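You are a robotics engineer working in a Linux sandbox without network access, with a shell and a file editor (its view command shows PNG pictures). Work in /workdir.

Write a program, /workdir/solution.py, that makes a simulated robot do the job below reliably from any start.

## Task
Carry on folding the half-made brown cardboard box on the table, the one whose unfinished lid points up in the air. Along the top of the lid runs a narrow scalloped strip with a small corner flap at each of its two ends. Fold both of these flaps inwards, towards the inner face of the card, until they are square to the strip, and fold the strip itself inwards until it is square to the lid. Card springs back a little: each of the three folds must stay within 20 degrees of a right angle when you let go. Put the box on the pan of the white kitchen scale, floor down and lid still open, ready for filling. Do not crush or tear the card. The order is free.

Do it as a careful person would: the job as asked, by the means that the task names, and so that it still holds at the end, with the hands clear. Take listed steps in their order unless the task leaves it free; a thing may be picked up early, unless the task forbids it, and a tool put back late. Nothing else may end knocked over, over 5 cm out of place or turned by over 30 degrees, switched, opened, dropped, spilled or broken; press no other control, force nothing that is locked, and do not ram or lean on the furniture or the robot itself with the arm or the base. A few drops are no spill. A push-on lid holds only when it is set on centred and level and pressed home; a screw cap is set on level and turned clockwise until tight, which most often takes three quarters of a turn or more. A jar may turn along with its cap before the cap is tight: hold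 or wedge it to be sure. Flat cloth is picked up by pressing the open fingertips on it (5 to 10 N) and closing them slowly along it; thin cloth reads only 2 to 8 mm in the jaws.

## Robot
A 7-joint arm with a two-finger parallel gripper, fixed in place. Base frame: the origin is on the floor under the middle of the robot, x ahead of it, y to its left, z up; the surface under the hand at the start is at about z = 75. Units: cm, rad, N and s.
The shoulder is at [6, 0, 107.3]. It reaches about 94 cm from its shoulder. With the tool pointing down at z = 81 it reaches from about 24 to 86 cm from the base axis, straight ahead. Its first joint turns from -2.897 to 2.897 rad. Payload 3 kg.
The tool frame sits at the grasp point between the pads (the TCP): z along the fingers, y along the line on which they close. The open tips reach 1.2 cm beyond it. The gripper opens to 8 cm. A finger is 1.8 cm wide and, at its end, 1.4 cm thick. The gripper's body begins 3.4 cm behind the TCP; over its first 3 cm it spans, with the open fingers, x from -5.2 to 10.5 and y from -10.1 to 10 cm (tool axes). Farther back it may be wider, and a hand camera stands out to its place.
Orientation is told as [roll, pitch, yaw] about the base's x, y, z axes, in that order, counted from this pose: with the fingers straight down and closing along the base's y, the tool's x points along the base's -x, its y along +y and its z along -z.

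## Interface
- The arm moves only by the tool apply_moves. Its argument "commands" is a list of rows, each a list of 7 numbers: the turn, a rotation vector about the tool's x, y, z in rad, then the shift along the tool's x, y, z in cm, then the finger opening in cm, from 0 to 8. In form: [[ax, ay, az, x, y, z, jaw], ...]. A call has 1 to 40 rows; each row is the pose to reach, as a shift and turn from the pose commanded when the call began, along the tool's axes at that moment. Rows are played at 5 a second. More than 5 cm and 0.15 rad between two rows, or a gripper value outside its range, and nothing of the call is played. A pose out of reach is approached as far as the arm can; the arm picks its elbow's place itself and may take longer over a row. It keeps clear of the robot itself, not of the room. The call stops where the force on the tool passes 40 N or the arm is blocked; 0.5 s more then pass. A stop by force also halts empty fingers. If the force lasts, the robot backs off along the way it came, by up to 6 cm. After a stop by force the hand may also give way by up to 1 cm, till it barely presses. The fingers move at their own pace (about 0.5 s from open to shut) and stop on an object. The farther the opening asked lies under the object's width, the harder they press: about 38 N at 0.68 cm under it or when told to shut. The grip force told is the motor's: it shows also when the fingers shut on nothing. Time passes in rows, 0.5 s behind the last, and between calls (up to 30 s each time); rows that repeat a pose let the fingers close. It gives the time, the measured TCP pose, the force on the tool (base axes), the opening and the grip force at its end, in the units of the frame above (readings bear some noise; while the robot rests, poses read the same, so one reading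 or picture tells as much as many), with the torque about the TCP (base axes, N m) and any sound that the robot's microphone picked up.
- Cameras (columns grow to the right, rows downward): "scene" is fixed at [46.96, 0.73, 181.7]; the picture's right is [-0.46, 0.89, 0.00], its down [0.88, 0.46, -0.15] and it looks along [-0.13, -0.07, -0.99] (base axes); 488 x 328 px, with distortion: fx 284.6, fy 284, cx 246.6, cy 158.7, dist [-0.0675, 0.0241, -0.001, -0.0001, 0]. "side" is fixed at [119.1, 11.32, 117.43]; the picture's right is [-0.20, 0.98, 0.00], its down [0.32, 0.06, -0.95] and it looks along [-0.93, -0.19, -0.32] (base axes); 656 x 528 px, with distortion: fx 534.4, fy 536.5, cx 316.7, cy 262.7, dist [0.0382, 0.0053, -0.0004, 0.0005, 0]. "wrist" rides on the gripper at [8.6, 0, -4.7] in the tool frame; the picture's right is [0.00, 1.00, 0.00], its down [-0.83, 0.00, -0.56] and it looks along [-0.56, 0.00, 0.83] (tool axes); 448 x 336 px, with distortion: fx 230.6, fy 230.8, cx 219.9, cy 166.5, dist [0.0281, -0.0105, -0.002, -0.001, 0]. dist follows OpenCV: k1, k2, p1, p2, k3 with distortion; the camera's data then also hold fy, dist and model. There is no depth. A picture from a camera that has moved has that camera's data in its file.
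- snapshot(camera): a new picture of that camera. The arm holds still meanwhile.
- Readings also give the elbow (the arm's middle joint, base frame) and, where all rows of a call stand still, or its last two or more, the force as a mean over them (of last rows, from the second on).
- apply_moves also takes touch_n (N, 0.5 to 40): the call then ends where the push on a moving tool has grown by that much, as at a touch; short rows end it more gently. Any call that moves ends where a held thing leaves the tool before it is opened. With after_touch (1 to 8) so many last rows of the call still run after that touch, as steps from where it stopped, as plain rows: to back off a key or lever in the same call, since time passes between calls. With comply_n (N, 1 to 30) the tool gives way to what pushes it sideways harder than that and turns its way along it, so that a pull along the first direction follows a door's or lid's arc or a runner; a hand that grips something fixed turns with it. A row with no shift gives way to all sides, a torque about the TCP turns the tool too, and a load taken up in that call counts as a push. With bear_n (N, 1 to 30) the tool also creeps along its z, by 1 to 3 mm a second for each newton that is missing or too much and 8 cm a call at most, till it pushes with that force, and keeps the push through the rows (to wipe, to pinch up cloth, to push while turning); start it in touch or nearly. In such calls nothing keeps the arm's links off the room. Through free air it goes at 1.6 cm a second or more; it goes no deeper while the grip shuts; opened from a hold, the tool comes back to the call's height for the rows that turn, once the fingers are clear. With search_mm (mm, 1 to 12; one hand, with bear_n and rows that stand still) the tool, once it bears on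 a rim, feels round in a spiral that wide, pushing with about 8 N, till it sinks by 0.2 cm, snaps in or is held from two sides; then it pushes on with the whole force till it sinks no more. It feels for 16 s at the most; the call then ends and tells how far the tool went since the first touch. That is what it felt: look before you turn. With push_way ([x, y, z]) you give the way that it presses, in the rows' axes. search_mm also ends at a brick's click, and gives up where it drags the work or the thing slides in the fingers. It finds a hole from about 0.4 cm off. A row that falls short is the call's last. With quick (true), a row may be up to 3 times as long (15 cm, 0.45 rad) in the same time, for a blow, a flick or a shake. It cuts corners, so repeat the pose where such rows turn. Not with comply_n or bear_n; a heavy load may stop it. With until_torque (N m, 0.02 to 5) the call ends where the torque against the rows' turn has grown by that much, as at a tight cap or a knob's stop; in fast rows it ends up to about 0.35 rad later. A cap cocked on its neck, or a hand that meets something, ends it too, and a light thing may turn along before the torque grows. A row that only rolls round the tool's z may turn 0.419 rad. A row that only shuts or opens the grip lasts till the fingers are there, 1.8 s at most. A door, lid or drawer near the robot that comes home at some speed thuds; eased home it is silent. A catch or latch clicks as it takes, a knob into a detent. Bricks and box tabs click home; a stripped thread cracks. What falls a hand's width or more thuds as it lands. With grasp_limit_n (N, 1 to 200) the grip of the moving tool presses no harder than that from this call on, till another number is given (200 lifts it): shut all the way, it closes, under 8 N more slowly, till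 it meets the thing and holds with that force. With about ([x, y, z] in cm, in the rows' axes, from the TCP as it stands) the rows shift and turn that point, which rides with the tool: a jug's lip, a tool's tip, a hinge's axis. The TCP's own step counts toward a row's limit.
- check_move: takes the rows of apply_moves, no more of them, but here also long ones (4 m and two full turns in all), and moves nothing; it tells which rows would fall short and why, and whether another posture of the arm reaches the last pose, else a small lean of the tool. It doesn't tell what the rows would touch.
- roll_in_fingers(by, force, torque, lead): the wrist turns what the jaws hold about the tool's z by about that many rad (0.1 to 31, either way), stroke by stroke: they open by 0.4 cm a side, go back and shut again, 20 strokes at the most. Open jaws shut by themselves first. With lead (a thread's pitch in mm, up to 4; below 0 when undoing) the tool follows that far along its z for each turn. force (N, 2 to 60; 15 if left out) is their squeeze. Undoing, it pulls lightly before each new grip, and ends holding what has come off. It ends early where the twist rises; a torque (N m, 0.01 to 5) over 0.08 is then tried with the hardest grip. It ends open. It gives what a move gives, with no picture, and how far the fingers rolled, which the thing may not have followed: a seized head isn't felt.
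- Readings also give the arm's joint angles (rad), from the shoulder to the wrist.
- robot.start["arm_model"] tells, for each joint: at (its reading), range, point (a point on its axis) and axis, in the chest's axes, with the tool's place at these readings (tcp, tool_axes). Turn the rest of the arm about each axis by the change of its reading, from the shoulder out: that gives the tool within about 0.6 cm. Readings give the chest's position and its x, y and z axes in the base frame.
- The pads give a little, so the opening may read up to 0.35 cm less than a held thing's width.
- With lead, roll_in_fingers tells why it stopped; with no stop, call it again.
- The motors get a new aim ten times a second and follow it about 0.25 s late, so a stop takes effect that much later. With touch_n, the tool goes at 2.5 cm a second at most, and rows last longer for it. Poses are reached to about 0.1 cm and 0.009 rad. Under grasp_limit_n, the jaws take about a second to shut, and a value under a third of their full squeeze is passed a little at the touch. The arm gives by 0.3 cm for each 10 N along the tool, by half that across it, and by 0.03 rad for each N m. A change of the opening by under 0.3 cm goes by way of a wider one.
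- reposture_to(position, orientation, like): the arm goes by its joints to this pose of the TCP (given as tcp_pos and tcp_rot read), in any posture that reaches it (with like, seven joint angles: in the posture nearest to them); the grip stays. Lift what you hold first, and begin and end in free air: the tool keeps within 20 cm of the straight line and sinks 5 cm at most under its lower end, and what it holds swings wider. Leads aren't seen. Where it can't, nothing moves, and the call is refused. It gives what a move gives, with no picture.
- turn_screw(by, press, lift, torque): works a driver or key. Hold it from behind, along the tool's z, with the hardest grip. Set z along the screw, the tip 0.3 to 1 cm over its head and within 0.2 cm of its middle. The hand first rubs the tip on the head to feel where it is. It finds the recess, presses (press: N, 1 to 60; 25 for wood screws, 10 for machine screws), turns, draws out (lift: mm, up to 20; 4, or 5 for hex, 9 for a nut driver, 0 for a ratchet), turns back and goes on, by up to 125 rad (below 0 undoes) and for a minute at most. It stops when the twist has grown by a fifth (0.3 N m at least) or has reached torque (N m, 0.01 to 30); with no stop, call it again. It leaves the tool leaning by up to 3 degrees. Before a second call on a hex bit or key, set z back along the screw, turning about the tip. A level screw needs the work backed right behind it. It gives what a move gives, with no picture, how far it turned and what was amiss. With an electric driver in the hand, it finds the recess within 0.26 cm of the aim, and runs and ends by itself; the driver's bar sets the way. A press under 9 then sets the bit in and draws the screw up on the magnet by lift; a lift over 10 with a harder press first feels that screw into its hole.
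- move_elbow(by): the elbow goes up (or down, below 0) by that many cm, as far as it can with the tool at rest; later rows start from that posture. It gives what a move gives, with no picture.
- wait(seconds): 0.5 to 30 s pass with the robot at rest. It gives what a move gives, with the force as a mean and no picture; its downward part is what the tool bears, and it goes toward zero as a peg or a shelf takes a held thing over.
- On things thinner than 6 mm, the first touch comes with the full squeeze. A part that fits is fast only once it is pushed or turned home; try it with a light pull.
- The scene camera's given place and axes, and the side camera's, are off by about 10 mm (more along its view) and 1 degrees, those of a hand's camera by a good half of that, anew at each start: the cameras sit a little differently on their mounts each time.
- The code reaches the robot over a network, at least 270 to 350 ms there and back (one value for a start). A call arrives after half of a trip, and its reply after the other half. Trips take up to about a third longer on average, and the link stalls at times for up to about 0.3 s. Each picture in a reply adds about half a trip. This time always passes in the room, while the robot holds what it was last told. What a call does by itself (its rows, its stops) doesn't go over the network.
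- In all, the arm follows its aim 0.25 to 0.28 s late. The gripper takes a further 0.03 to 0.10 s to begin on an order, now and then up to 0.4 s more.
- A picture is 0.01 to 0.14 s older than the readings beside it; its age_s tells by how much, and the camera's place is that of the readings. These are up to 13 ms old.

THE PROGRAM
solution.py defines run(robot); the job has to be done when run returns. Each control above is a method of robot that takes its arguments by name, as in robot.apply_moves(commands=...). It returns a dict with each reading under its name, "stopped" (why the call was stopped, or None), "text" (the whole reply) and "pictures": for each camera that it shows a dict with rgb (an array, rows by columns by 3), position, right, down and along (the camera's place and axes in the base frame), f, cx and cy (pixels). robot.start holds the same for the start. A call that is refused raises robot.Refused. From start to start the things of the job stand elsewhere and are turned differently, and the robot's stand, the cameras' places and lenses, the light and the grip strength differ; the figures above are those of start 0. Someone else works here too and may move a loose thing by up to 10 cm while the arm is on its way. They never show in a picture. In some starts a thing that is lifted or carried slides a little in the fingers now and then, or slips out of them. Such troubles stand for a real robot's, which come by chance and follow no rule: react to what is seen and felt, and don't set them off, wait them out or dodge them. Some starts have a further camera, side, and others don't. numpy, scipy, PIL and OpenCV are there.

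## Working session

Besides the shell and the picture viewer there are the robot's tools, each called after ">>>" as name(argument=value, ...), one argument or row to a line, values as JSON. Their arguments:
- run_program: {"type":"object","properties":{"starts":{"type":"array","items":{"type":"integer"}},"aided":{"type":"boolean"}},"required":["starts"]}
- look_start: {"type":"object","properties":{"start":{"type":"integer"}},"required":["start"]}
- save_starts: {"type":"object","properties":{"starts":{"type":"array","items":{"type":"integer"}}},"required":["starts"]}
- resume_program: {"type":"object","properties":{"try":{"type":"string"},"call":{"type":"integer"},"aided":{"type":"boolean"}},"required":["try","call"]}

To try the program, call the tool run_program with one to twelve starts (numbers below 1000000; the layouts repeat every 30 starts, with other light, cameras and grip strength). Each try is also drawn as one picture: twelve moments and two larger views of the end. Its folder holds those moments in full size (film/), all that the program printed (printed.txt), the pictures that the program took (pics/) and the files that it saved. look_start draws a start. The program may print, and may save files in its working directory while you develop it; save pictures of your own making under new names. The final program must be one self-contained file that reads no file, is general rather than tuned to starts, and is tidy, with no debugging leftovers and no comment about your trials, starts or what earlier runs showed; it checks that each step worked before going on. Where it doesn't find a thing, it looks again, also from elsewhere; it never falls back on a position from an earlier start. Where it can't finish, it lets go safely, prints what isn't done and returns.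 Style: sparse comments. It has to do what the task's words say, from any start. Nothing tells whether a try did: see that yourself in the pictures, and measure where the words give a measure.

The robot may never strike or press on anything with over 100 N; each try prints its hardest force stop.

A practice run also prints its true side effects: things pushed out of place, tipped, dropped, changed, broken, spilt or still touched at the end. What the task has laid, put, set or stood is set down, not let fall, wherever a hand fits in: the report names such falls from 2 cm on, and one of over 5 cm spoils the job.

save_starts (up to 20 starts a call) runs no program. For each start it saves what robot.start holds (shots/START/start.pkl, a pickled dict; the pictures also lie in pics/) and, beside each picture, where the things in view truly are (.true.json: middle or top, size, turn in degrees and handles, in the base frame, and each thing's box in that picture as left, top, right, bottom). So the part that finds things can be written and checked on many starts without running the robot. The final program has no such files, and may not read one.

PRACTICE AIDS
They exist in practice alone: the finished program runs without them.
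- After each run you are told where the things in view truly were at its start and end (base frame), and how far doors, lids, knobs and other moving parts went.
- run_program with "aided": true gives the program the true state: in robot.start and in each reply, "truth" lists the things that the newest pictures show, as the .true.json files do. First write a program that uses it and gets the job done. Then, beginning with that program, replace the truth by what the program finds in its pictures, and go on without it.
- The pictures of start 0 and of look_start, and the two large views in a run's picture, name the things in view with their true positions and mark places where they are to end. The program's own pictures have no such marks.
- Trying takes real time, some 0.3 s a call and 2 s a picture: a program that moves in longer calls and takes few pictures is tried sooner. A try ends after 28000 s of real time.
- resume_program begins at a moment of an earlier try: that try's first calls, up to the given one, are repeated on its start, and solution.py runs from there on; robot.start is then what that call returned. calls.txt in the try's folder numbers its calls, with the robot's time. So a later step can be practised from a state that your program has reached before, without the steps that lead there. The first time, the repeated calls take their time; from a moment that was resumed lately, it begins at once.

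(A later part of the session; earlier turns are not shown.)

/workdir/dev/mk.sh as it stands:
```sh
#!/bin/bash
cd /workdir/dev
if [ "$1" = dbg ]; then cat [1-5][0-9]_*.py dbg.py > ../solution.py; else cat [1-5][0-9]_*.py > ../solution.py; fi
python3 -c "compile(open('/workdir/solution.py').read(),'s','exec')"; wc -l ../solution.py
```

```bash
cd /workdir/dev && cat 35_fit.py 40_scale.py
```

```text
# ---------------------------------------------------------------- finding the box

MOUNT_SPREAD = np.array([0.5, 0.5, 0.5, 0.009, 0.009, 0.009])
NO_ERROR = np.zeros(6)
FLAT_SPREAD = np.array([5, 5, 0.02, 0.5, 0.002, 0.002, *deg([6, 6, 6, 4, 4, 2, 2])])
LOOSE_SPREAD = np.array([5, 5, 1.0, 0.5, 0.1, 0.1, *FLAT_SPREAD[WALL:]])
AT_REST = [ROLL, PITCH, SKIRT_L, SKIRT_R]
TOP = np.array([panel.name == "strip" or panel.name[0] == "flap" for panel in PANELS])[OWNER]


def inner_points(box):
    """Points spread over the walls and the lid."""
    points = []
    for panel, frame in zip(PANELS, placed(box)):
        if panel.name in ("front", "back", "lid", "strip") or panel.name[0] in ("side", "skirt"):
            low, high = panel.outline.min(0) + 0.8, panel.outline.max(0) - 0.8
            axes = [np.linspace(a, b, max(2, round((b - a) / 2.5) + 1)) for a, b in zip(low, high)]
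            points.append(frame[0] + np.stack(np.meshgrid(*axes), -1).reshape(-1, 2) @ frame[1:])
    return np.vstack(points)


def overlap(views, box, mount):
    """Agreement of the box's silhouettes with the card in the pictures; 1 is all card."""
    frames, gain = placed(box), 0.0
    for view in views:
        inside = silhouette(view, frames, mount) > 0
        weight = 23.0 * (view.focal[0] / np.linalg.norm(frames[2, 0] + 8 * UP - view.origin)) ** 2 * 12
        gain += ((2 * view.card[inside] - 1 + view.glare[inside]).clip(max=1) @ view.free[inside]) / weight
    return gain / len(views)


def climb(score, start, steps, rounds=3):
    """Pattern search along the given steps, halving them each round."""
    best, top = start, score(start)
    for scale in 0.5 ** np.arange(rounds):
        for _ in range(8):
            before = top
            for step in steps:
                for trial in (best + scale * step, best - scale * step):
                    value = score(trial)
                    if value > top:
                        best, top = trial, value
                        break
            if top == before:
                break
    return best, top


def peaks(scores, width, count):
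    """The highest local peaks of scores over yaw, row and column."""
    tops = ndimage.maximum_filter(scores, (7, width, width), mode=("wrap", "nearest", "nearest"))
    found = np.argwhere((scores == tops) & (scores > 0))
    return found[np.argsort(-scores[tuple(found.T)])[:count]]


def rough_boxes(views, mount, shape, centre, radius, count):
    """Places, best first, where a box with the folds of `shape` fills the card seen in the views."""
    shape = np.array([0, 0, shape[Z], 0, 0, 0, *shape[WALL:]])
    points, cell = inner_points(shape), 1.25
    margin = 1 + int(np.linalg.norm(points[:, :2], axis=1).max() / cell)
    reach = int(radius / cell) + margin
    ticks = cell * np.arange(-reach, reach + 1)
    ground = np.stack([*np.meshgrid(centre[0] + ticks, centre[1] + ticks), np.zeros((len(ticks),) * 2)], -1)
    storey = np.round(points[:, 2] / cell).astype(int)
    volume = {}
    for k in set(storey):
        pixels = [view.project(ground + k * cell * UP, mount) for view in views]
        volume[k] = sum(sample((view.card - 0.35) * view.free, p) for view, p in zip(views, pixels))
    size = len(ticks) - 2 * margin
    yaws = deg(np.arange(0, 360, 10))
    scores = np.zeros((len(yaws), size, size), np.float32)
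    for layer, yaw in zip(scores, yaws):
        cells = np.round(points @ turn(yaw * UP).T / cell).astype(int) + margin
        for (i, j, _), k in zip(cells, storey):
            layer += volume[k][j:j + size, i:i + size]
    places = ground[margin:-margin, margin:-margin]
    distance = np.hypot(places[..., 0], places[..., 1])
    scores[:, (distance < 22) | (distance > 95)] = -np.inf
    steps = np.eye(13)[[X, Y, YAW]] * [[1.0], [1.0], [0.1]]
    found = [climb(lambda b: overlap(views, b, mount), np.array([*places[j, i, :2], shape[Z], yaws[k], *shape[ROLL:]]),
                   steps, 2) for k, j, i in peaks(scores, 5, count)]
    return sorted(found, key=lambda pair: -pair[1])


class Edges:
    """The box's visible edge points in one view, each with the nearest good edge in the picture."""

    def __init__(self, view, box, mount, reach, wanted=None):
        frames = placed(box)
        points = edge_points(frames)
        pixels = view.project(points, mount)
        tangent = view.project(edge_points(frames, EDGE_POINTS + 0.1 * EDGE_WAYS), mount) - pixels
        tangent /= np.linalg.norm(tangent, axis=1, keepdims=True) + 1e-9
        normal = tangent[:, ::-1] * [1, -1]
        mask = silhouette(view, frames, mount).astype(np.float32)
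        ahead, behind = sample(mask, np.stack([pixels + 2.2 * normal, pixels - 2.2 * normal])) > 0.5
        normal[ahead & ~behind] *= -1
        keep = (ahead | behind) & (sample(view.free, pixels[None])[0] > 0.99)
        keep &= ~hidden(points, frames, view.eye(mount)) & (True if wanted is None else wanted)
        self.view, self.index, self.reach = view, np.flatnonzero(keep), reach
        self.normal, self.outer = normal[keep], (ahead != behind)[keep]
        self.weight = EDGE_WEIGHT[keep] * np.where(self.outer, 1.0, 0.4)
        self.target, self.strength = pixels[keep], np.zeros(keep.sum())
        if not keep.any():
            return

        offsets = np.arange(-reach - 4, reach + 5.0)
        line = pixels[keep, None] + offsets[:, None] * self.normal[:, None]
        profile = sum(sample(view.features, line + k * tangent[keep, None]) for k in (-1, 0, 1)) / 3
        slope = np.linalg.norm(profile[:, 4:-2] - profile[:, 2:-4], axis=2)
        left, middle, right = slope[:, :-2], slope[:, 1:-1], slope[:, 2:]
        red = profile[:, 1:, 1] + profile[:, :-1, 1]
        drop = (red[:, 1:-6] - red[:, 6:-1]) / 2
        inside = sample(view.card, line)[:, 2:-6]
        gate = np.where(self.outer[:, None], np.clip(np.abs(drop) / 0.6, 0, 1) * (0.2 + 0.8 * inside), 1)
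        good = gate * middle / (middle + 0.4) * (middle >= left) * (middle >= right)
        good *= sample(view.free, line)[:, 4:-4]
        where = offsets[4:-4] + 0.5 * (left - right) / np.minimum(left - 2 * middle + right, -1e-6)
        near = good * np.exp(-0.5 * (offsets[4:-4] / (0.6 * reach)) ** 2)
        pick = np.arange(len(line)), near.argmax(1)
        self.strength = good[pick]
        self.offset = np.where(self.strength > 0, where[pick], 0)
        self.target = pixels[keep] + self.offset[:, None] * self.normal

    def residuals(self, points, mount):
        return np.sum((self.view.project(points[self.index], mount) - self.target) * self.normal, 1)

    def support(self):
        """From 0 to 1 for each point: how well an edge in the picture bears it out."""
        if not len(self.index):
            return self.strength
        return np.clip(self.strength / 0.5, 0, 1) * np.exp(-2 * (self.offset / self.reach) ** 2)


def refine(views, box, spread, mount, mount_information, reaches, at_rest=AT_REST):
    """Fit the box and the camera's mount to the edges. Returns both, and their information matrix."""
    state = np.concatenate([box, mount])
    mean = changed(state, at_rest, 0)
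    prior = np.zeros((19, 19))
    prior[:13, :13], prior[13:, 13:] = np.diag(spread ** -2.0), mount_information
    for reach in reaches:
        edges = [Edges(view, state[:13], state[13:], reach) for view in views]
        weight = np.concatenate([e.weight * e.strength for e in edges]) * 0.25

        def residuals(s):
            points = edge_points(placed(s[:13]))
            return np.concatenate([e.residuals(points, s[13:]) for e in edges])

        r = residuals(state)
        jacobian = np.column_stack([(residuals(state + d) - r) / 1e-4 for d in 1e-4 * np.eye(19)])
        step = np.zeros(19)
        for _ in range(5):
            w = weight / (1 + ((r + jacobian @ step) / max(0.7, 0.25 * reach)) ** 2)
            information = prior + jacobian.T @ (w[:, None] * jacobian)
            step = np.linalg.solve(information, prior @ (mean - state) - jacobian.T @ (w * r))
        state = state + step
    return state[:13], state[13:], information


def outline_match(view, box, mount, reach=3):
    """Share of the box's silhouette that the picture bears out."""
    edges = Edges(view, box, mount, reach)
    return edges.support()[edges.outer].sum() / max(edges.outer.sum(), 25)


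def evidence(views, box, mount, wanted=None):
    edges = [Edges(view, box, mount, 3, wanted) for view in views]
    return sum(e.weight @ (e.support() - 0.3) for e in edges) / len(views) + 250 * overlap(views, box, mount)


def leaned(box, wall, lid):
    """The box with its back wall and lid at these angles, moved so that the strip stays in place."""
    trial = changed(box, [ROLL, PITCH, WALL, LID, STRIP], [0, 0, wall, lid, box[WALL:FLAP_L].sum() - wall - lid])
    trial[:2] += (panel_frames(box)["strip"][0] - panel_frames(trial)["strip"][0])[:2]
    return trial


def merit(views, box, mount, expected, wanted=None):
    """Where the pictures hardly decide, a fold keeps the angle that it is expected to have."""
    surprise = np.minimum(np.abs(box - expected)[STRIP:SKIRT_L] / deg(10), 1).sum()
    return evidence(views, box, mount, wanted) - 7 * surprise


def scan_folds(views, box, mount, expected):
    """Try the back wall at other angles, and each of the three folds over its whole range."""
    def best(trials, wanted=None):
        return max([box] + trials, key=lambda trial: merit(views, trial, mount, expected, wanted))

    box = best([leaned(box, box[WALL] + change, expected[LID]) for change in deg(np.arange(-24, 19, 3))])
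    box = best([changed(box, [STRIP, FLAP_L, FLAP_R], [angle, *flaps]) for angle in deg(np.arange(0, 100, 6))
                for flaps in (expected[FLAP_L:SKIRT_L], deg([10, 10]), deg([90, 90]))], TOP)
    for joint, limit in ((FLAP_L, 130), (FLAP_R, 130), (STRIP, 100)):
        angles = [expected[joint], *deg(np.arange(-10, limit, 7))]
        box = best([changed(box, joint, angle) for angle in angles], TOP)
    return box


def fit_box(views, guess, spread, mount, mount_information):
    """The best fit of the box near the guess, whatever its folds and however it is turned."""
    def starts():
        yield [guess] + [changed(guess, WALL, angle) for angle in deg([-3, -11, -19])]
        yield [box for shape in (changed(guess, WALL, deg(-11)), fallen(guess))
               for box, _ in rough_boxes(views, mount, shape, guess, 20, 3)]

    stiff = changed(spread, [STRIP, FLAP_L, FLAP_R], deg(0.5))
    fits = []
    for boxes in starts():
        coarse = [refine(views, box, stiff, mount, mount_information, [14, 10, 7, 5]) for box in boxes]
        for box, error, _ in sorted(coarse, key=lambda fit: -evidence(views, *fit[:2]))[:2]:
            for _ in range(3):
                before, box = box, scan_folds(views, box, error, guess)
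                settled = np.abs(box - before)[WALL:].max() < deg(8)
                box, error, information = refine(views, box, spread, error, mount_information, [5, 3, 3, 3])
                if settled:
                    break
            fits.append((box, error, information))
            if min(outline_match(view, box, error) for view in views) > 0.75:
                return fits[-1]
    return max(fits, key=lambda fit: merit(views, *fit[:2], guess))


# ---------------------------------------------------------------- finding the scale

# A scale is [x, y, yaw]: the middle of its pan and the way from there to its display.
PAN = TABLE + 1.8
REDNESS, BRIGHTNESS = range(2)


def scale_probes():
    """Pairs of points on and beside the scale; the second shows more of the tone than the first."""
    probes = []
    for x in np.linspace(-7.0, 10.6, 12):
        probes += [((x, 7.8 * s), (x, 9.2 * s), REDNESS, 1.0) for s in (-1, 1)]
    for y in np.linspace(-6.3, 6.3, 9):
        probes += [((12.1, y), (13.5, y), REDNESS, 1.0), ((-8.4, y), (-9.8, y), REDNESS, 1.0)]
    for y in (-2.3, -0.8, 0.8, 2.3):
        probes += [((10.0, y), (8.3, y), REDNESS, 1.0), ((10.6, y), (12.1, y), REDNESS, 1.0)]
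    probes += [((10.3, 2.4 * s), (10.3, 3.7 * s), REDNESS, 1.0) for s in (-1, 1)]
    for way in ((1, 0), (0, 1), (-1, 0), (0, -1)):
        probes.append(((10.4, 5.5) + 0.45 * np.array(way), (10.4, 5.5) + 1.7 * np.array(way), BRIGHTNESS, 2.0))
    first, second, tone, weight = zip(*probes)
    return np.pad(np.array([first, second]), ((0, 0), (0, 0), (0, 1))), np.array(tone), np.array(weight)


PROBES, PROBE_TONE, PROBE_WEIGHT = scale_probes()


def pan_centre(scale):
    return np.array([scale[0], scale[1], PAN])


def scale_mask(view, mount, box):
    """The pixels that can show the scale or the table round it."""
    usable = view.free * (view.light > 25) * (np.abs(view.red - view.table_red) < 0.3)
    if box is not None:
        usable *= 1 - cv2.dilate(silhouette(view, placed(box), mount), np.ones((5, 5), np.uint8))
    return usable.astype(np.float32)


def scale_match(views, masks, scale, mount):
    """The weight of the probes that bear the scale out, and of all those in sight, per view."""
    points = pan_centre(scale) + PROBES @ turn(scale[2] * UP).T
    agreed = seen = 0.0
    for view, mask in zip(views, masks):
        pixels = view.project(points, mount)
        first, second = sample(view.tones, pixels)[:, np.arange(len(PROBE_TONE)), PROBE_TONE]
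        weight = PROBE_WEIGHT * sample(mask, pixels).min(0)
        agreed, seen = agreed + weight @ np.tanh(second - first), seen + weight.sum()
    return agreed / len(views), seen / len(views)


def find_scales(views, mount, box, centre, radius, count):
    """Places for the scale, best first, each with the weight of the probes that bear it out."""
    masks = [scale_mask(view, mount, box) for view in views]
    cell, margin = 0.4, 42
    size = 2 * int(radius / cell / 2) + 1
    ticks = cell * (np.arange(2 * (size + margin) - 1) - size - margin + 1)
    ground = np.stack([*np.meshgrid(centre[0] + ticks, centre[1] + ticks), np.full((len(ticks),) * 2, PAN)], -1)
    yaws = deg(np.arange(0, 360, 6))
    scores = np.zeros((len(yaws), size, size), np.float32)
    for view, mask in zip(views, masks):
        pixels = view.project(ground, mount)
        tones = np.where(sample(mask, pixels) > 0.9, sample(view.tones, pixels).transpose(2, 0, 1), np.nan)
        for layer, yaw in zip(scores, yaws):
            cells = np.round(PROBES @ turn(yaw * UP).T / cell).astype(int) + margin
            for pair, tone, weight in zip(cells.transpose(1, 0, 2), PROBE_TONE, PROBE_WEIGHT):
                first, second = (tones[tone, j:j + 2 * size:2, i:i + 2 * size:2] for i, j, _ in pair)
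                rise = second - first
                layer += np.where(rise == rise, weight * rise.clip(-1, 1), 0)
    found = [climb(lambda scale: scale_match(views, masks, scale, mount)[0],
                   np.array([*ground[margin + 2 * j, margin + 2 * i, :2], yaws[k]]), np.diag([0.6, 0.6, 0.04]))
             for k, j, i in peaks(scores, 7, count)]
    return sorted(found, key=lambda pair: -pair[1])
```

```bash
cd /workdir/dev && cat 45_plan.py
```

```text
# ---------------------------------------------------------------- paths of the hand

SQUARE = deg(90)
SPRING_BACK = deg(13)
LID_GIVE = deg(4)
PRESSED = deg([-8.5, 16, 91])
CARRY_HEIGHT = TABLE + 3.3
WAY_IN = [(19, 6), (3, 6), (2.7, 2.8), (0.3, 2.8), (0, 0)]


def leaning_out(place, lean):
    """The way down, leant away from the shoulder for more reach."""
    return np.sin(lean) * level(bearing(place - SHOULDER)) - np.cos(lean) * UP


def view_pose(centre, heading, out):
    """The wrist camera 40 cm above the centre and `out` cm aside; far away, the tool leans outwards."""
    way = centre - SHOULDER
    R = turn((bearing(way) + heading) * UP) @ TOOL_DOWN
    p = centre + (out - 8.6) * R[:, 0] + 35.3 * UP
    lean = turn(np.cross(level(bearing(way)), UP) * np.clip((np.hypot(*way[:2]) - 55) / 55, 0, 0.4))
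    pivot = centre + 15 * UP
    return within_reach((pivot + lean @ (p - pivot), lean @ R))


def overhang(box):
    """How far the top of the lid leans out behind the box."""
    return (panel_frames(box)["back"][0] - panel_frames(box)["strip"][0]) @ box_axes(box)[:, 0]


def righting_paths(box):
    """From behind, ease the top of the lid forward with the shut fingers till it stands over the back wall."""
    def pose(share, flip, lean, back=0.0, lift=0.0):
        origin, across, along = panel_frames(changed(box, WALL, box[WALL] + share * swing))["strip"]
        rise = max(STRIP_WIDTH * across[2] - 3.6 + 9 * lean, -1.2)
        tip = origin + rise * (across / across[2] if rise > 0 else UP) - (0.9 + back) * level(box[YAW])
        z = leaning_out(origin, lean)
        return tip - 1.2 * z + lift * UP, tool_axes(z, flip * along)

    swing = np.arcsin(np.clip((overhang(box) - 0.6) / (HEIGHT + LID_LENGTH), 0, 1))
    return [[pose(0, flip, lean, 2.5, 6), pose(0, flip, lean, 2.5), pose(0, flip, lean, 0.6)]
            + [pose(share, flip, lean) for share in np.linspace(0, 1, 20)]
            + [pose(1, flip, lean, back) for back in np.linspace(0.4, 2.4, 6)]
            for lean in (0, 0.15) for flip in (1, -1)]


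def raising_paths(box):
    """Pinch the strip of a fallen lid and draw it up round the foot of its wall.

    The light box slides on the way, so a level pull follows, till the wall is sure to stand,
    and then a short way back, which straightens the lid.
    """
    def pose(share, flip, lean):
        angles = (1 - share) * box[WALL:STRIP] + share * deg([-11, 0])
        origin, _, along = panel_frames(changed(box, [WALL, LID], angles))["strip"]
        across = np.sin(share * lean) * ahead + np.cos(share * lean) * UP
        return origin + 1.8 * across, tool_axes(-across, flip * np.cross(across, along))

    ahead, pulls = level(box[YAW]), [*np.linspace([0.6, 0], [13, 0], 20), *np.linspace([13, 0.2], [9, 0.7], 8)]
    aside = 0.5 * STRIP_WIDTH * np.sin(box[WALL:FLAP_L].sum()) * ahead
    return [[shifted(pose(0, flip, lean), aside + lift * UP) for lift in (12, 0)]
            + [pose(share, flip, lean) for share in np.linspace(0.025, 1, 40)]
            + [shifted(pose(1, flip, lean), pull * ahead + up * UP) for pull, up in pulls]
            for lean in (0.75, 0.5) for flip in (1, -1)]


def flap_paths(box, side):
    """Come down along the crease, pinch the flap, and swing it past square and back."""
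    def pose(angle, flip, slant, height, lift):
        origin, across, along = panel_frames(changed(box, FLAP[side], angle))["flap", side]
        z = np.sin(slant) * across - np.cos(slant) * along
        return origin + height * along + 2.9 * across + lift * UP, tool_axes(z, flip * np.cross(across, along))

    start = box[FLAP[side]]
    beyond = SPRING_BACK * np.sign(SQUARE - start)
    angles = [start, *np.linspace(start, SQUARE + beyond, 28), *np.linspace(SQUARE + beyond, SQUARE, 4), SQUARE, SQUARE]
    # The slight lift keeps the lid taut, so that it does not buckle.
    lifts = [0.5] * 31 + [0.4, 0.25, 0.1, 0.0]
    return [[pose(start, flip, slant, 7.5, 0), pose(start, flip, slant, 3.0, 0)]
            + [pose(angle, flip, slant, 3.0, lift) for angle, lift in zip(angles, lifts)]
            for slant in (0, 0.25, -0.25) for flip in (1, -1)]


def strip_paths(box):
    """Lay the shut fingertips on the strip's free edge and follow its arc down, as the lid bows forward.

    The last bit of the press gives the lid's crease a slight set, which balances the lid on its wall.
    """
    def pose(angles, flip, lean, lift=0.0):
        origin, across, along = panel_frames(changed(box, [WALL, LID, STRIP], angles))["strip"]
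        tip, z = origin + STRIP_WIDTH * across - 0.25 * level(box[YAW]), leaning_out(origin, lean)
        # Closing along the crease, the fingers can't catch the edge in the groove between them.
        return tip - 1.2 * z + lift * UP, tool_axes(z, flip * along)

    start, square = box[WALL:FLAP_L], [box[WALL], min(box[LID] + LID_GIVE, PRESSED[1]), PRESSED[2]]
    stages = [*np.linspace(start, square, 18), *np.linspace(square, PRESSED, 5)]
    return [[pose(start, flip, lean, 5.0), pose(start, flip, lean, 0.7)] + [pose(angles, flip, lean) for angles in stages]
            for lean in (0, 0.15) for flip in (1, -1)]


def fold_paths(box, joint):
    return strip_paths(box) if joint == STRIP else flap_paths(box, 1 if joint == FLAP_R else -1)


def wall_grip(box, flip):
    """The hand's pose on the middle of the front wall."""
    ex, _, ez = box_axes(box).T
    return box[:3] + HALF_DEPTH * ex + (HEIGHT - 1) * ez, tool_axes(-ez, flip * ex)


def way_in(box, flip):
    """Down in front of the wall, clear of the strip's overhang, and then onto the wall."""
    grip, ahead = wall_grip(box, flip), level(box[YAW])
    return [shifted(grip, up * UP + out * ahead) for up, out in WAY_IN]


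def standing(box, place, yaw):
    return changed(box, [X, Y, Z, YAW, ROLL, PITCH], [*place, yaw, 0, 0])


def carry_path(box, goal, flip):
    """The way in, the carry at a low height, and the way out."""
    swing = wrap(goal[YAW] - box[YAW])
    over = [standing(box, [*(box[:2] + t * (goal[:2] - box[:2])), CARRY_HEIGHT], box[YAW] + swing * min(1, t / 0.7))
            for t in np.linspace(0, 1, 11)]
    return way_in(box, flip) + [wall_grip(b, flip) for b in over] + way_in(goal, flip)[::-1]
```

```bash
cd /workdir/dev && cat 50_job.py; cat dbg.py
```

```text
# ---------------------------------------------------------------- the job

FOLDS = FLAP_R, FLAP_L, STRIP
RAISING, RIGHTING, PLACING = "raising", "righting", "placing"
TASKS = {RAISING: "raising the lid, which has fallen back", FLAP_R: "folding the right corner flap square",
         FLAP_L: "folding the left corner flap square", STRIP: "folding the strip square",
         PLACING: "putting the box on the scale's pan"}
NEAR_SPREAD = np.array([2, 2, 0.05, 0.2, 0.005, 0.005, *deg([1, 1, 1.5, 2, 2, 1, 1])])
CARD_READING = 0.033
WORKSPACE = np.array([35.0, 0.0])


class NotFound(Exception):
    pass


class Job:
    def __init__(self, robot):
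        self.robot, self.arm = robot, Arm(robot)
        self.mount, self.mount_information = NO_ERROR, np.diag(MOUNT_SPREAD ** -2.0)
        self.box = self.scale = None
        self.views = []

    # ---- looking

    def view(self, camera="wrist"):
        picture = self.robot.snapshot(camera=camera)["pictures"][camera]
        return View(picture, self.arm.width if camera == "wrist" else None)

    def overviews(self, with_start):
        """One picture of the table after another, each with its camera's mount error."""
        if with_start:
            yield View(self.robot.start["pictures"]["scene"]), NO_ERROR
        for camera in ("scene", "side"):
            if camera in self.robot.start["pictures"]:
                yield self.view(camera), NO_ERROR
        for way in (-0.8, 0.0, 0.8):
            self.arm.travel(from_polar([32.0, way, TABLE + 48, 0, 0, 0]), jaw=8)
            yield self.view("scene"), NO_ERROR
            yield self.view(), self.mount

    def look_round(self, centre, out):
        poses = [view_pose(centre, heading, out) for heading in (-1.2, 0.8, 2.8)]
        views = []
        for pose in poses[::-1] if to_polar(self.arm.pose)[3] > HEADING_MID else poses:
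            self.arm.travel(pose, jaw=8)
            views.append(self.view())
        return views

    def box_guesses(self):
        known = self.box
        if known is not None:
            yield known
        shape = half_made(0, 0, 0) if known is None else changed(known, [Z, WALL], [TABLE, deg(-11)])
        for view, mount in self.overviews(known is None):
            found = [pair for option in ([shape] if known is None else [shape, fallen(shape)])
                     for pair in rough_boxes([view], mount, option, WORKSPACE, 90, 8) if pair[1] > 0.2]
            if found:
                yield max(found, key=lambda pair: pair[1])[0]

    def survey(self):
        """Measure the box afresh, from three sides. The first time also calibrates the camera."""
        first = self.box is None
        for guess in self.box_guesses():
            for _ in range(3):
                views = self.look_round(middle(guess), 14)
                box, mount, information = fit_box(views, guess, FLAT_SPREAD if first else LOOSE_SPREAD,
                                                  self.mount, self.mount_information)
                matches = [outline_match(view, box, mount) for view in views]
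                if min(matches) > 0.62 and np.linalg.norm(middle(box) - middle(guess)) < 6:
                    self.box, self.views = box, views
                    if first:
                        self.mount = mount
                        self.mount_information = np.linalg.inv(2 * np.linalg.inv(information)[13:, 13:])
                    return
                if max(matches) < 0.45:
                    break
                guess = box
        raise NotFound("the box can't be made out")

    def confirm_box(self):
        """Make sure, from where the hand is, that the box still stands as it was measured."""
        view = self.view()
        box, mount, _ = refine([view], self.box, NEAR_SPREAD, self.mount, self.mount_information, [20, 12, 7, 4], [])
        shift = np.linalg.norm(placed(box)[:, 0] - placed(self.box)[:, 0], axis=1).max()
        if shift > 0.9 or outline_match(view, box, mount, 5) < 0.45:
            raise Setback("the box is not where it was")

    def scale_in(self, views, guess):
        """The scale as the views show it near the guess, or None."""
        masks = [scale_mask(view, self.mount, self.box) for view in views]
        for scale, agreed in find_scales(views, self.mount, self.box, guess, 14, 5)[:1]:
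            if agreed > max(0.47 * scale_match(views, masks, scale, self.mount)[1], 10):
                return scale
        return None

    def scale_guesses(self):
        if self.scale is not None:
            yield self.scale
        for view, mount in self.overviews(self.scale is None):
            for scale, agreed in find_scales([view], mount, None, WORKSPACE, 75, 10)[:1]:
                if agreed > 21:
                    yield scale

    def locate_scale(self):
        for guess in self.scale_guesses():
            scale = self.scale_in(self.look_round(pan_centre(guess), 20), guess)
            if scale is not None:
                self.scale = scale
                return
            if guess is self.scale and self.box[Z] > TABLE + 0.6 and np.linalg.norm(self.box[:2] - guess[:2]) < 10:
                return  # The box stands on it and hides it.
        raise NotFound("the scale can't be made out")

    def scale_is_under(self, box):
        """Whether the end of the scale shows beside the held box, where it should."""
        views = [self.view()]
        masks = [scale_mask(views[0], self.mount, box)]
        agreed, seen = max(scale_match(views, masks, self.scale + [x, y, 0], self.mount)
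                           for x in (-0.6, 0, 0.6) for y in (-0.6, 0, 0.6))
        return seen < 5 or agreed > 0.35 * seen

    # ---- handling

    def approach(self, poses):
        if self.arm.follow(poses, step=1.5, touch=3.0):
            raise Setback("the hand met something on its way in")

    def bear(self, poses):
        if self.arm.follow(poses, step=2, swing=0.05, touch=4.0):
            raise Setback("the box met something on its way")

    def holding(self):
        """Whether there is card between the shut fingers; it is barely thicker than the reading's noise."""
        readings = [self.arm.width]
        while len(readings) < 5 and abs(np.mean(readings) - CARD_READING) < 0.025:
            self.arm.call(self.robot.wait, seconds=0.5)
            readings.append(self.arm.width)
        return np.mean(readings) > CARD_READING

    def pinch(self):
        self.arm.grip(0)
        if not self.holding():
            raise Setback("the fingers shut on nothing")

    def let_go(self):
        arm = self.arm
        arm.grip(max(arm.jaw, 3))
        arm.follow([shifted(arm.pose, -5 * arm.pose[1][:, 2])], step=2)

    def raise_lid(self):
        arm = self.arm
        path = arm.choose(raising_paths(self.box), jaw=7)
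        self.confirm_box()
        try:
            self.approach(path[1:2])
            self.pinch()
            self.box = changed(self.box, [WALL, LID, STRIP], deg([-11, 5, 35]))
            self.box[:3] += 6 * level(self.box[YAW])
            arm.follow(path[2:])
        finally:
            self.let_go()

    def right_lid(self):
        """The back wall is not locked: leaning back, it would fall over when the box is handled."""
        arm = self.arm
        path = arm.choose(righting_paths(self.box), jaw=0)
        self.confirm_box()
        try:
            self.approach(path[1:3])
            arm.follow(path[3:])
        finally:
            arm.follow([shifted(arm.pose, 6 * UP)], step=1.5)

    def fold_flap(self, joint):
        arm = self.arm
        path = arm.choose(fold_paths(self.box, joint), jaw=5)
        self.confirm_box()
        try:
            self.approach(path[1:2])
            self.confirm_box()
            self.pinch()
            self.box = changed(self.box, joint, SQUARE)
            arm.follow(path[2:])
        finally:
            self.let_go()

    def fold_strip(self):
        arm = self.arm
        path = arm.choose(fold_paths(self.box, STRIP), jaw=0)
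        self.confirm_box()
        try:
            self.box = changed(self.box, [WALL, LID, STRIP], deg([-12, 13, 84]))
            arm.follow(path[1:], step=1.5)
        finally:
            arm.follow([shifted(arm.pose, 6 * UP)], step=1)

    def set_down(self, height):
        """Lower the held box till it stands; `height` is where its floor is expected to meet something."""
        arm = self.arm
        floor = arm.pose[0][2] - (HEIGHT - 1)
        if floor > height + 1.0:
            if arm.follow([shifted(arm.pose, (height + 1.0 - floor) * UP)], step=0.4, touch=2.5):
                return
        floor = arm.pose[0][2] - (HEIGHT - 1)
        arm.follow([shifted(arm.pose, (TABLE - 0.4 - floor) * UP)], step=0.12, touch=2.5)

    def goals(self):
        """Ways for the box to stand square on the scale. Those that leave its open folds in reach come first."""
        goals = [standing(self.box, pan_centre(self.scale), self.scale[2] + k * SQUARE) for k in (0, 2, 1, 3)]
        goals[:2] = sorted(goals[:2], key=lambda goal: abs(wrap(goal[YAW] - self.box[YAW])))
        return sorted(goals, key=lambda goal: sum(not any(feasible(path, 1.5) for path in fold_paths(goal, joint))
                                                  for joint in self.open_folds()))

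    def place(self):
        arm, box = self.arm, self.box
        self.locate_scale()
        plans = [(carry_path(box, goal, flip), goal) for goal in self.goals() for flip in (1, -1)]
        path = arm.choose([path for path, _ in plans], jaw=8)
        goal = next(goal for other, goal in plans if other is path)
        entry, carry = path[:len(WAY_IN)], path[len(WAY_IN):-len(WAY_IN)]
        facing = np.sign(entry[-1][1][:, 1] @ level(box[YAW]))
        self.confirm_box()
        height = box[Z]
        try:
            self.approach(entry[1:2])
            self.confirm_box()
            self.approach(entry[2:])
            self.pinch()
            arm.follow(carry[:1], step=0.5)
            self.bear(carry[1:])
            if not self.scale_is_under(changed(goal, Z, CARRY_HEIGHT)):
                self.bear(carry[::-1])
                raise Setback("the scale is not where it was")
            height = PAN
        finally:
            ahead = level(bearing(facing * arm.pose[1][:, 1]))
            if arm.jaw == 0:
                self.box = standing(box, [*(arm.pose[0] - HALF_DEPTH * ahead)[:2], height], bearing(ahead))
                try:
                    if self.holding():
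                        self.set_down(height)
                finally:
                    arm.grip(8)
            out = (arm.pose[0] - self.box[:3]) @ ahead - HALF_DEPTH
            arm.follow([shifted(arm.pose, up * UP + (far - out) * ahead) for up, far in WAY_IN[::-1] if far > out - 0.5],
                       step=2)

    # ---- the order of work

    def on_pan(self):
        box = self.box
        if self.scale is None or abs(box[Z] - PAN) > 0.7 or np.hypot(box[ROLL], box[PITCH]) > deg(4):
            return False
        scale = self.scale_in(self.views, self.scale)
        self.scale = self.scale if scale is None else scale
        return np.linalg.norm(box[:2] - self.scale[:2]) < 2.0

    def open_folds(self):
        """Flaps are best put right before the strip comes down."""
        strip_down = self.box[STRIP] > deg(60)
        limits = {joint: deg(16 if strip_down else 9) for joint in FOLDS} | {STRIP: deg(14)}
        return [joint for joint in FOLDS if abs(self.box[joint] - SQUARE) > limits[joint]]

    def open_steps(self):
        if self.box[WALL] < deg(-45):
            return [RAISING]
        steps = self.open_folds() + [PLACING] * (not self.on_pan())
        return [RIGHTING] * int(overhang(self.box) > (2.0 if steps == [PLACING] else 2.9)) + steps

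    def work(self):
        """Look, do the next open step, and look again. Returns the steps that are not done."""
        actions = {RAISING: self.raise_lid, RIGHTING: self.right_lid, FLAP_R: lambda: self.fold_flap(FLAP_R),
                   FLAP_L: lambda: self.fold_flap(FLAP_L), STRIP: self.fold_strip, PLACING: self.place}
        tries, too_far = dict.fromkeys(actions, 0), set()
        steps = list(actions)
        for _ in range(24):
            try:
                self.survey()
                steps = self.open_steps()
                step = next((step for step in steps if tries[step] < 5 and step not in too_far), None)
                if step is None:
                    break
                tries[step] += 1
                actions[step]()
                if step == PLACING:
                    too_far.clear()
            except OutOfReach:
                too_far |= {step, STRIP} if step in FOLDS else {step}
            except Setback as setback:
                print(f"Looking again, as {setback}.")
            except NotFound as trouble:
                print(f"Stopping, as {trouble}.")
                break
        return [step for step in steps if step != RIGHTING]


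def run(robot):
    steps = Job(robot).work()
    for step in steps:
        print(f"Not done: {TASKS[step]}.")
    if not steps:
        print("Done: the three folds are square and the box stands on the scale.")


import pickle, time, sys
np.set_printoptions(precision=2, suppress=True, linewidth=200)
class Rec:
    def __init__(s, robot):
        s.r = robot; s.start = robot.start; s.Refused = robot.Refused; s.T = {}; s.log = []; s.n = 0; s.last = None; s.o = robot.start; s.note(robot.start, 'start'); s.job = None
    def note(s, o, name):
        for t in o.get('truth') or []: s.T[t['name']] = dict(t, n=s.n)
        if 't' in o: s.o = o
        if s.T:
            cur = np.array([*s.T.get('half-folded box', {}).get('centre', [0, 0, 0]), *s.T.get('kitchen scale pan', {}).get('top', [0, 0, 0])])
            if s.last is not None and np.abs(cur - s.last).max() > 1.5 and s.o.get('grip_width', 8) > 1: print('  # moved', s.n, name, 't', s.o.get('t'), s.last, '->', cur, 'tcp', s.o.get('tcp_pos'))
            s.last = cur
        if o.get('stopped') and 'as much as was asked' not in o['stopped']: print('  # stopped', s.n, 't', o.get('t'), o['stopped'], 'w', o.get('grip_width'))
        return o
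    def __getattr__(s, n):
        def call(**k):
            s.n += 1
            o = s.note(getattr(s.r, n)(**k), n)
            if n == 'snapshot':
                j = s.job; fr = sys._getframe(2)
                s.log.append(dict(n=s.n, tag=fr.f_code.co_name + '<' + fr.f_back.f_code.co_name + '<' + fr.f_back.f_back.f_code.co_name, cam=k['camera'], pic=o['pictures'][k['camera']], pose=j.arm.pose, width=j.arm.width,
                                  box=s.box(), scale=s.scale(), est=j.box, est_scale=j.scale, mount=j.mount, MI=j.mount_information))
            if n == 'check_move' and 'fall short' in o['text']: print('  # check', o['text'][:150])
            return o
        return call
    def scale(s):
        p = s.T.get('kitchen scale pan')
        return p and np.array([*p['top'][:2], deg(p['yaw'] - 90)])
    def box(s):
        T = s.T
        if 'half-folded box' not in T: return None
        b = T['half-folded box']; g = lambda n, d: T[n]['now'] if n in T else d
        return np.array([*b['centre'], deg(b['yaw']), 0, 0, *deg([g('back wall', 79.5) - 90, g('lid panel', 0), g('front lid skirt', 30), g('left lid corner flap', 10), g('right lid corner flap', 10), g('left lid skirt', 0), g('right lid skirt', 0)])])
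def _show(b): return '%s yaw %.0f tilt %s ang %s' % (b[:3].round(1), np.degrees(wrap(b[3])), np.degrees(b[4:6]).round(0), np.degrees(b[6:11]).round(0))
def _hook(name, after):
    plain = getattr(Job, name)
    def f(self, *a):
        try: out = plain(self, *a)
        except Exception as e:
            after(self, a, e); raise
        after(self, a, out); return out
    setattr(Job, name, f)
def _survey(j, a, out):
    if isinstance(out, Exception): return
    t = j.robot.box(); e = ''
    if t is not None: d = j.box - t; e = 'err %.1f %.0f' % (np.abs(d[:3]).max(), np.abs(np.degrees(d[8:11])).max())
    print('S', j.robot.n, *np.degrees(j.box[6:11]).round().astype(int), e, 'm %.2f' % min(outline_match(v, j.box, j.mount) for v in j.views))
_hook('survey', _survey)
_hook('pinch', lambda j, a, o: j.arm.width < .05 and print('  pinch', j.robot.n, j.arm.width))
_hook('locate_scale', lambda j, a, o: print('  scale', j.robot.n, None if j.scale is None or j.robot.scale() is None else np.linalg.norm((j.scale - j.robot.scale())[:2]).round(1)))
_hook('set_down', lambda j, a, o: print('  down', j.robot.n, j.arm.pose[0][2].round(2)))
_hook('scale_is_under', lambda j, a, o: print('  hover', j.robot.n, o, j.robot.T and (j.robot.T['half-folded box']['tilt'], j.robot.T['half-folded box']['foot_top_z'])))
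_plain_run = run
def run(robot):
    r = Rec(robot); init = Job.__init__
    def f(self, robot): init(self, robot); r.job = self
    Job.__init__ = f
    try: _plain_run(r)
    finally:
        Job.__init__ = init
        pickle.dump(dict(start=dict(robot.start), log=r.log), open('rec.pkl', 'wb'))
_rec_init = Rec.__init__
def _init(s, robot):
    _rec_init(s, robot)
    if 'scene' not in (robot.start.get('pictures') or {}):
        o = s.note(robot.snapshot(camera='scene'), 's'); s.start = dict(robot.wait(seconds=.5), pictures=o['pictures'])
Rec.__init__ = _init
```

```bash
cd /workdir/dev && ./mk.sh dbg && ls /workdir
```

```text
1177 ../solution.py
dev
geo.py
pics
runs
shots
solution.py
start0
summ.py
```

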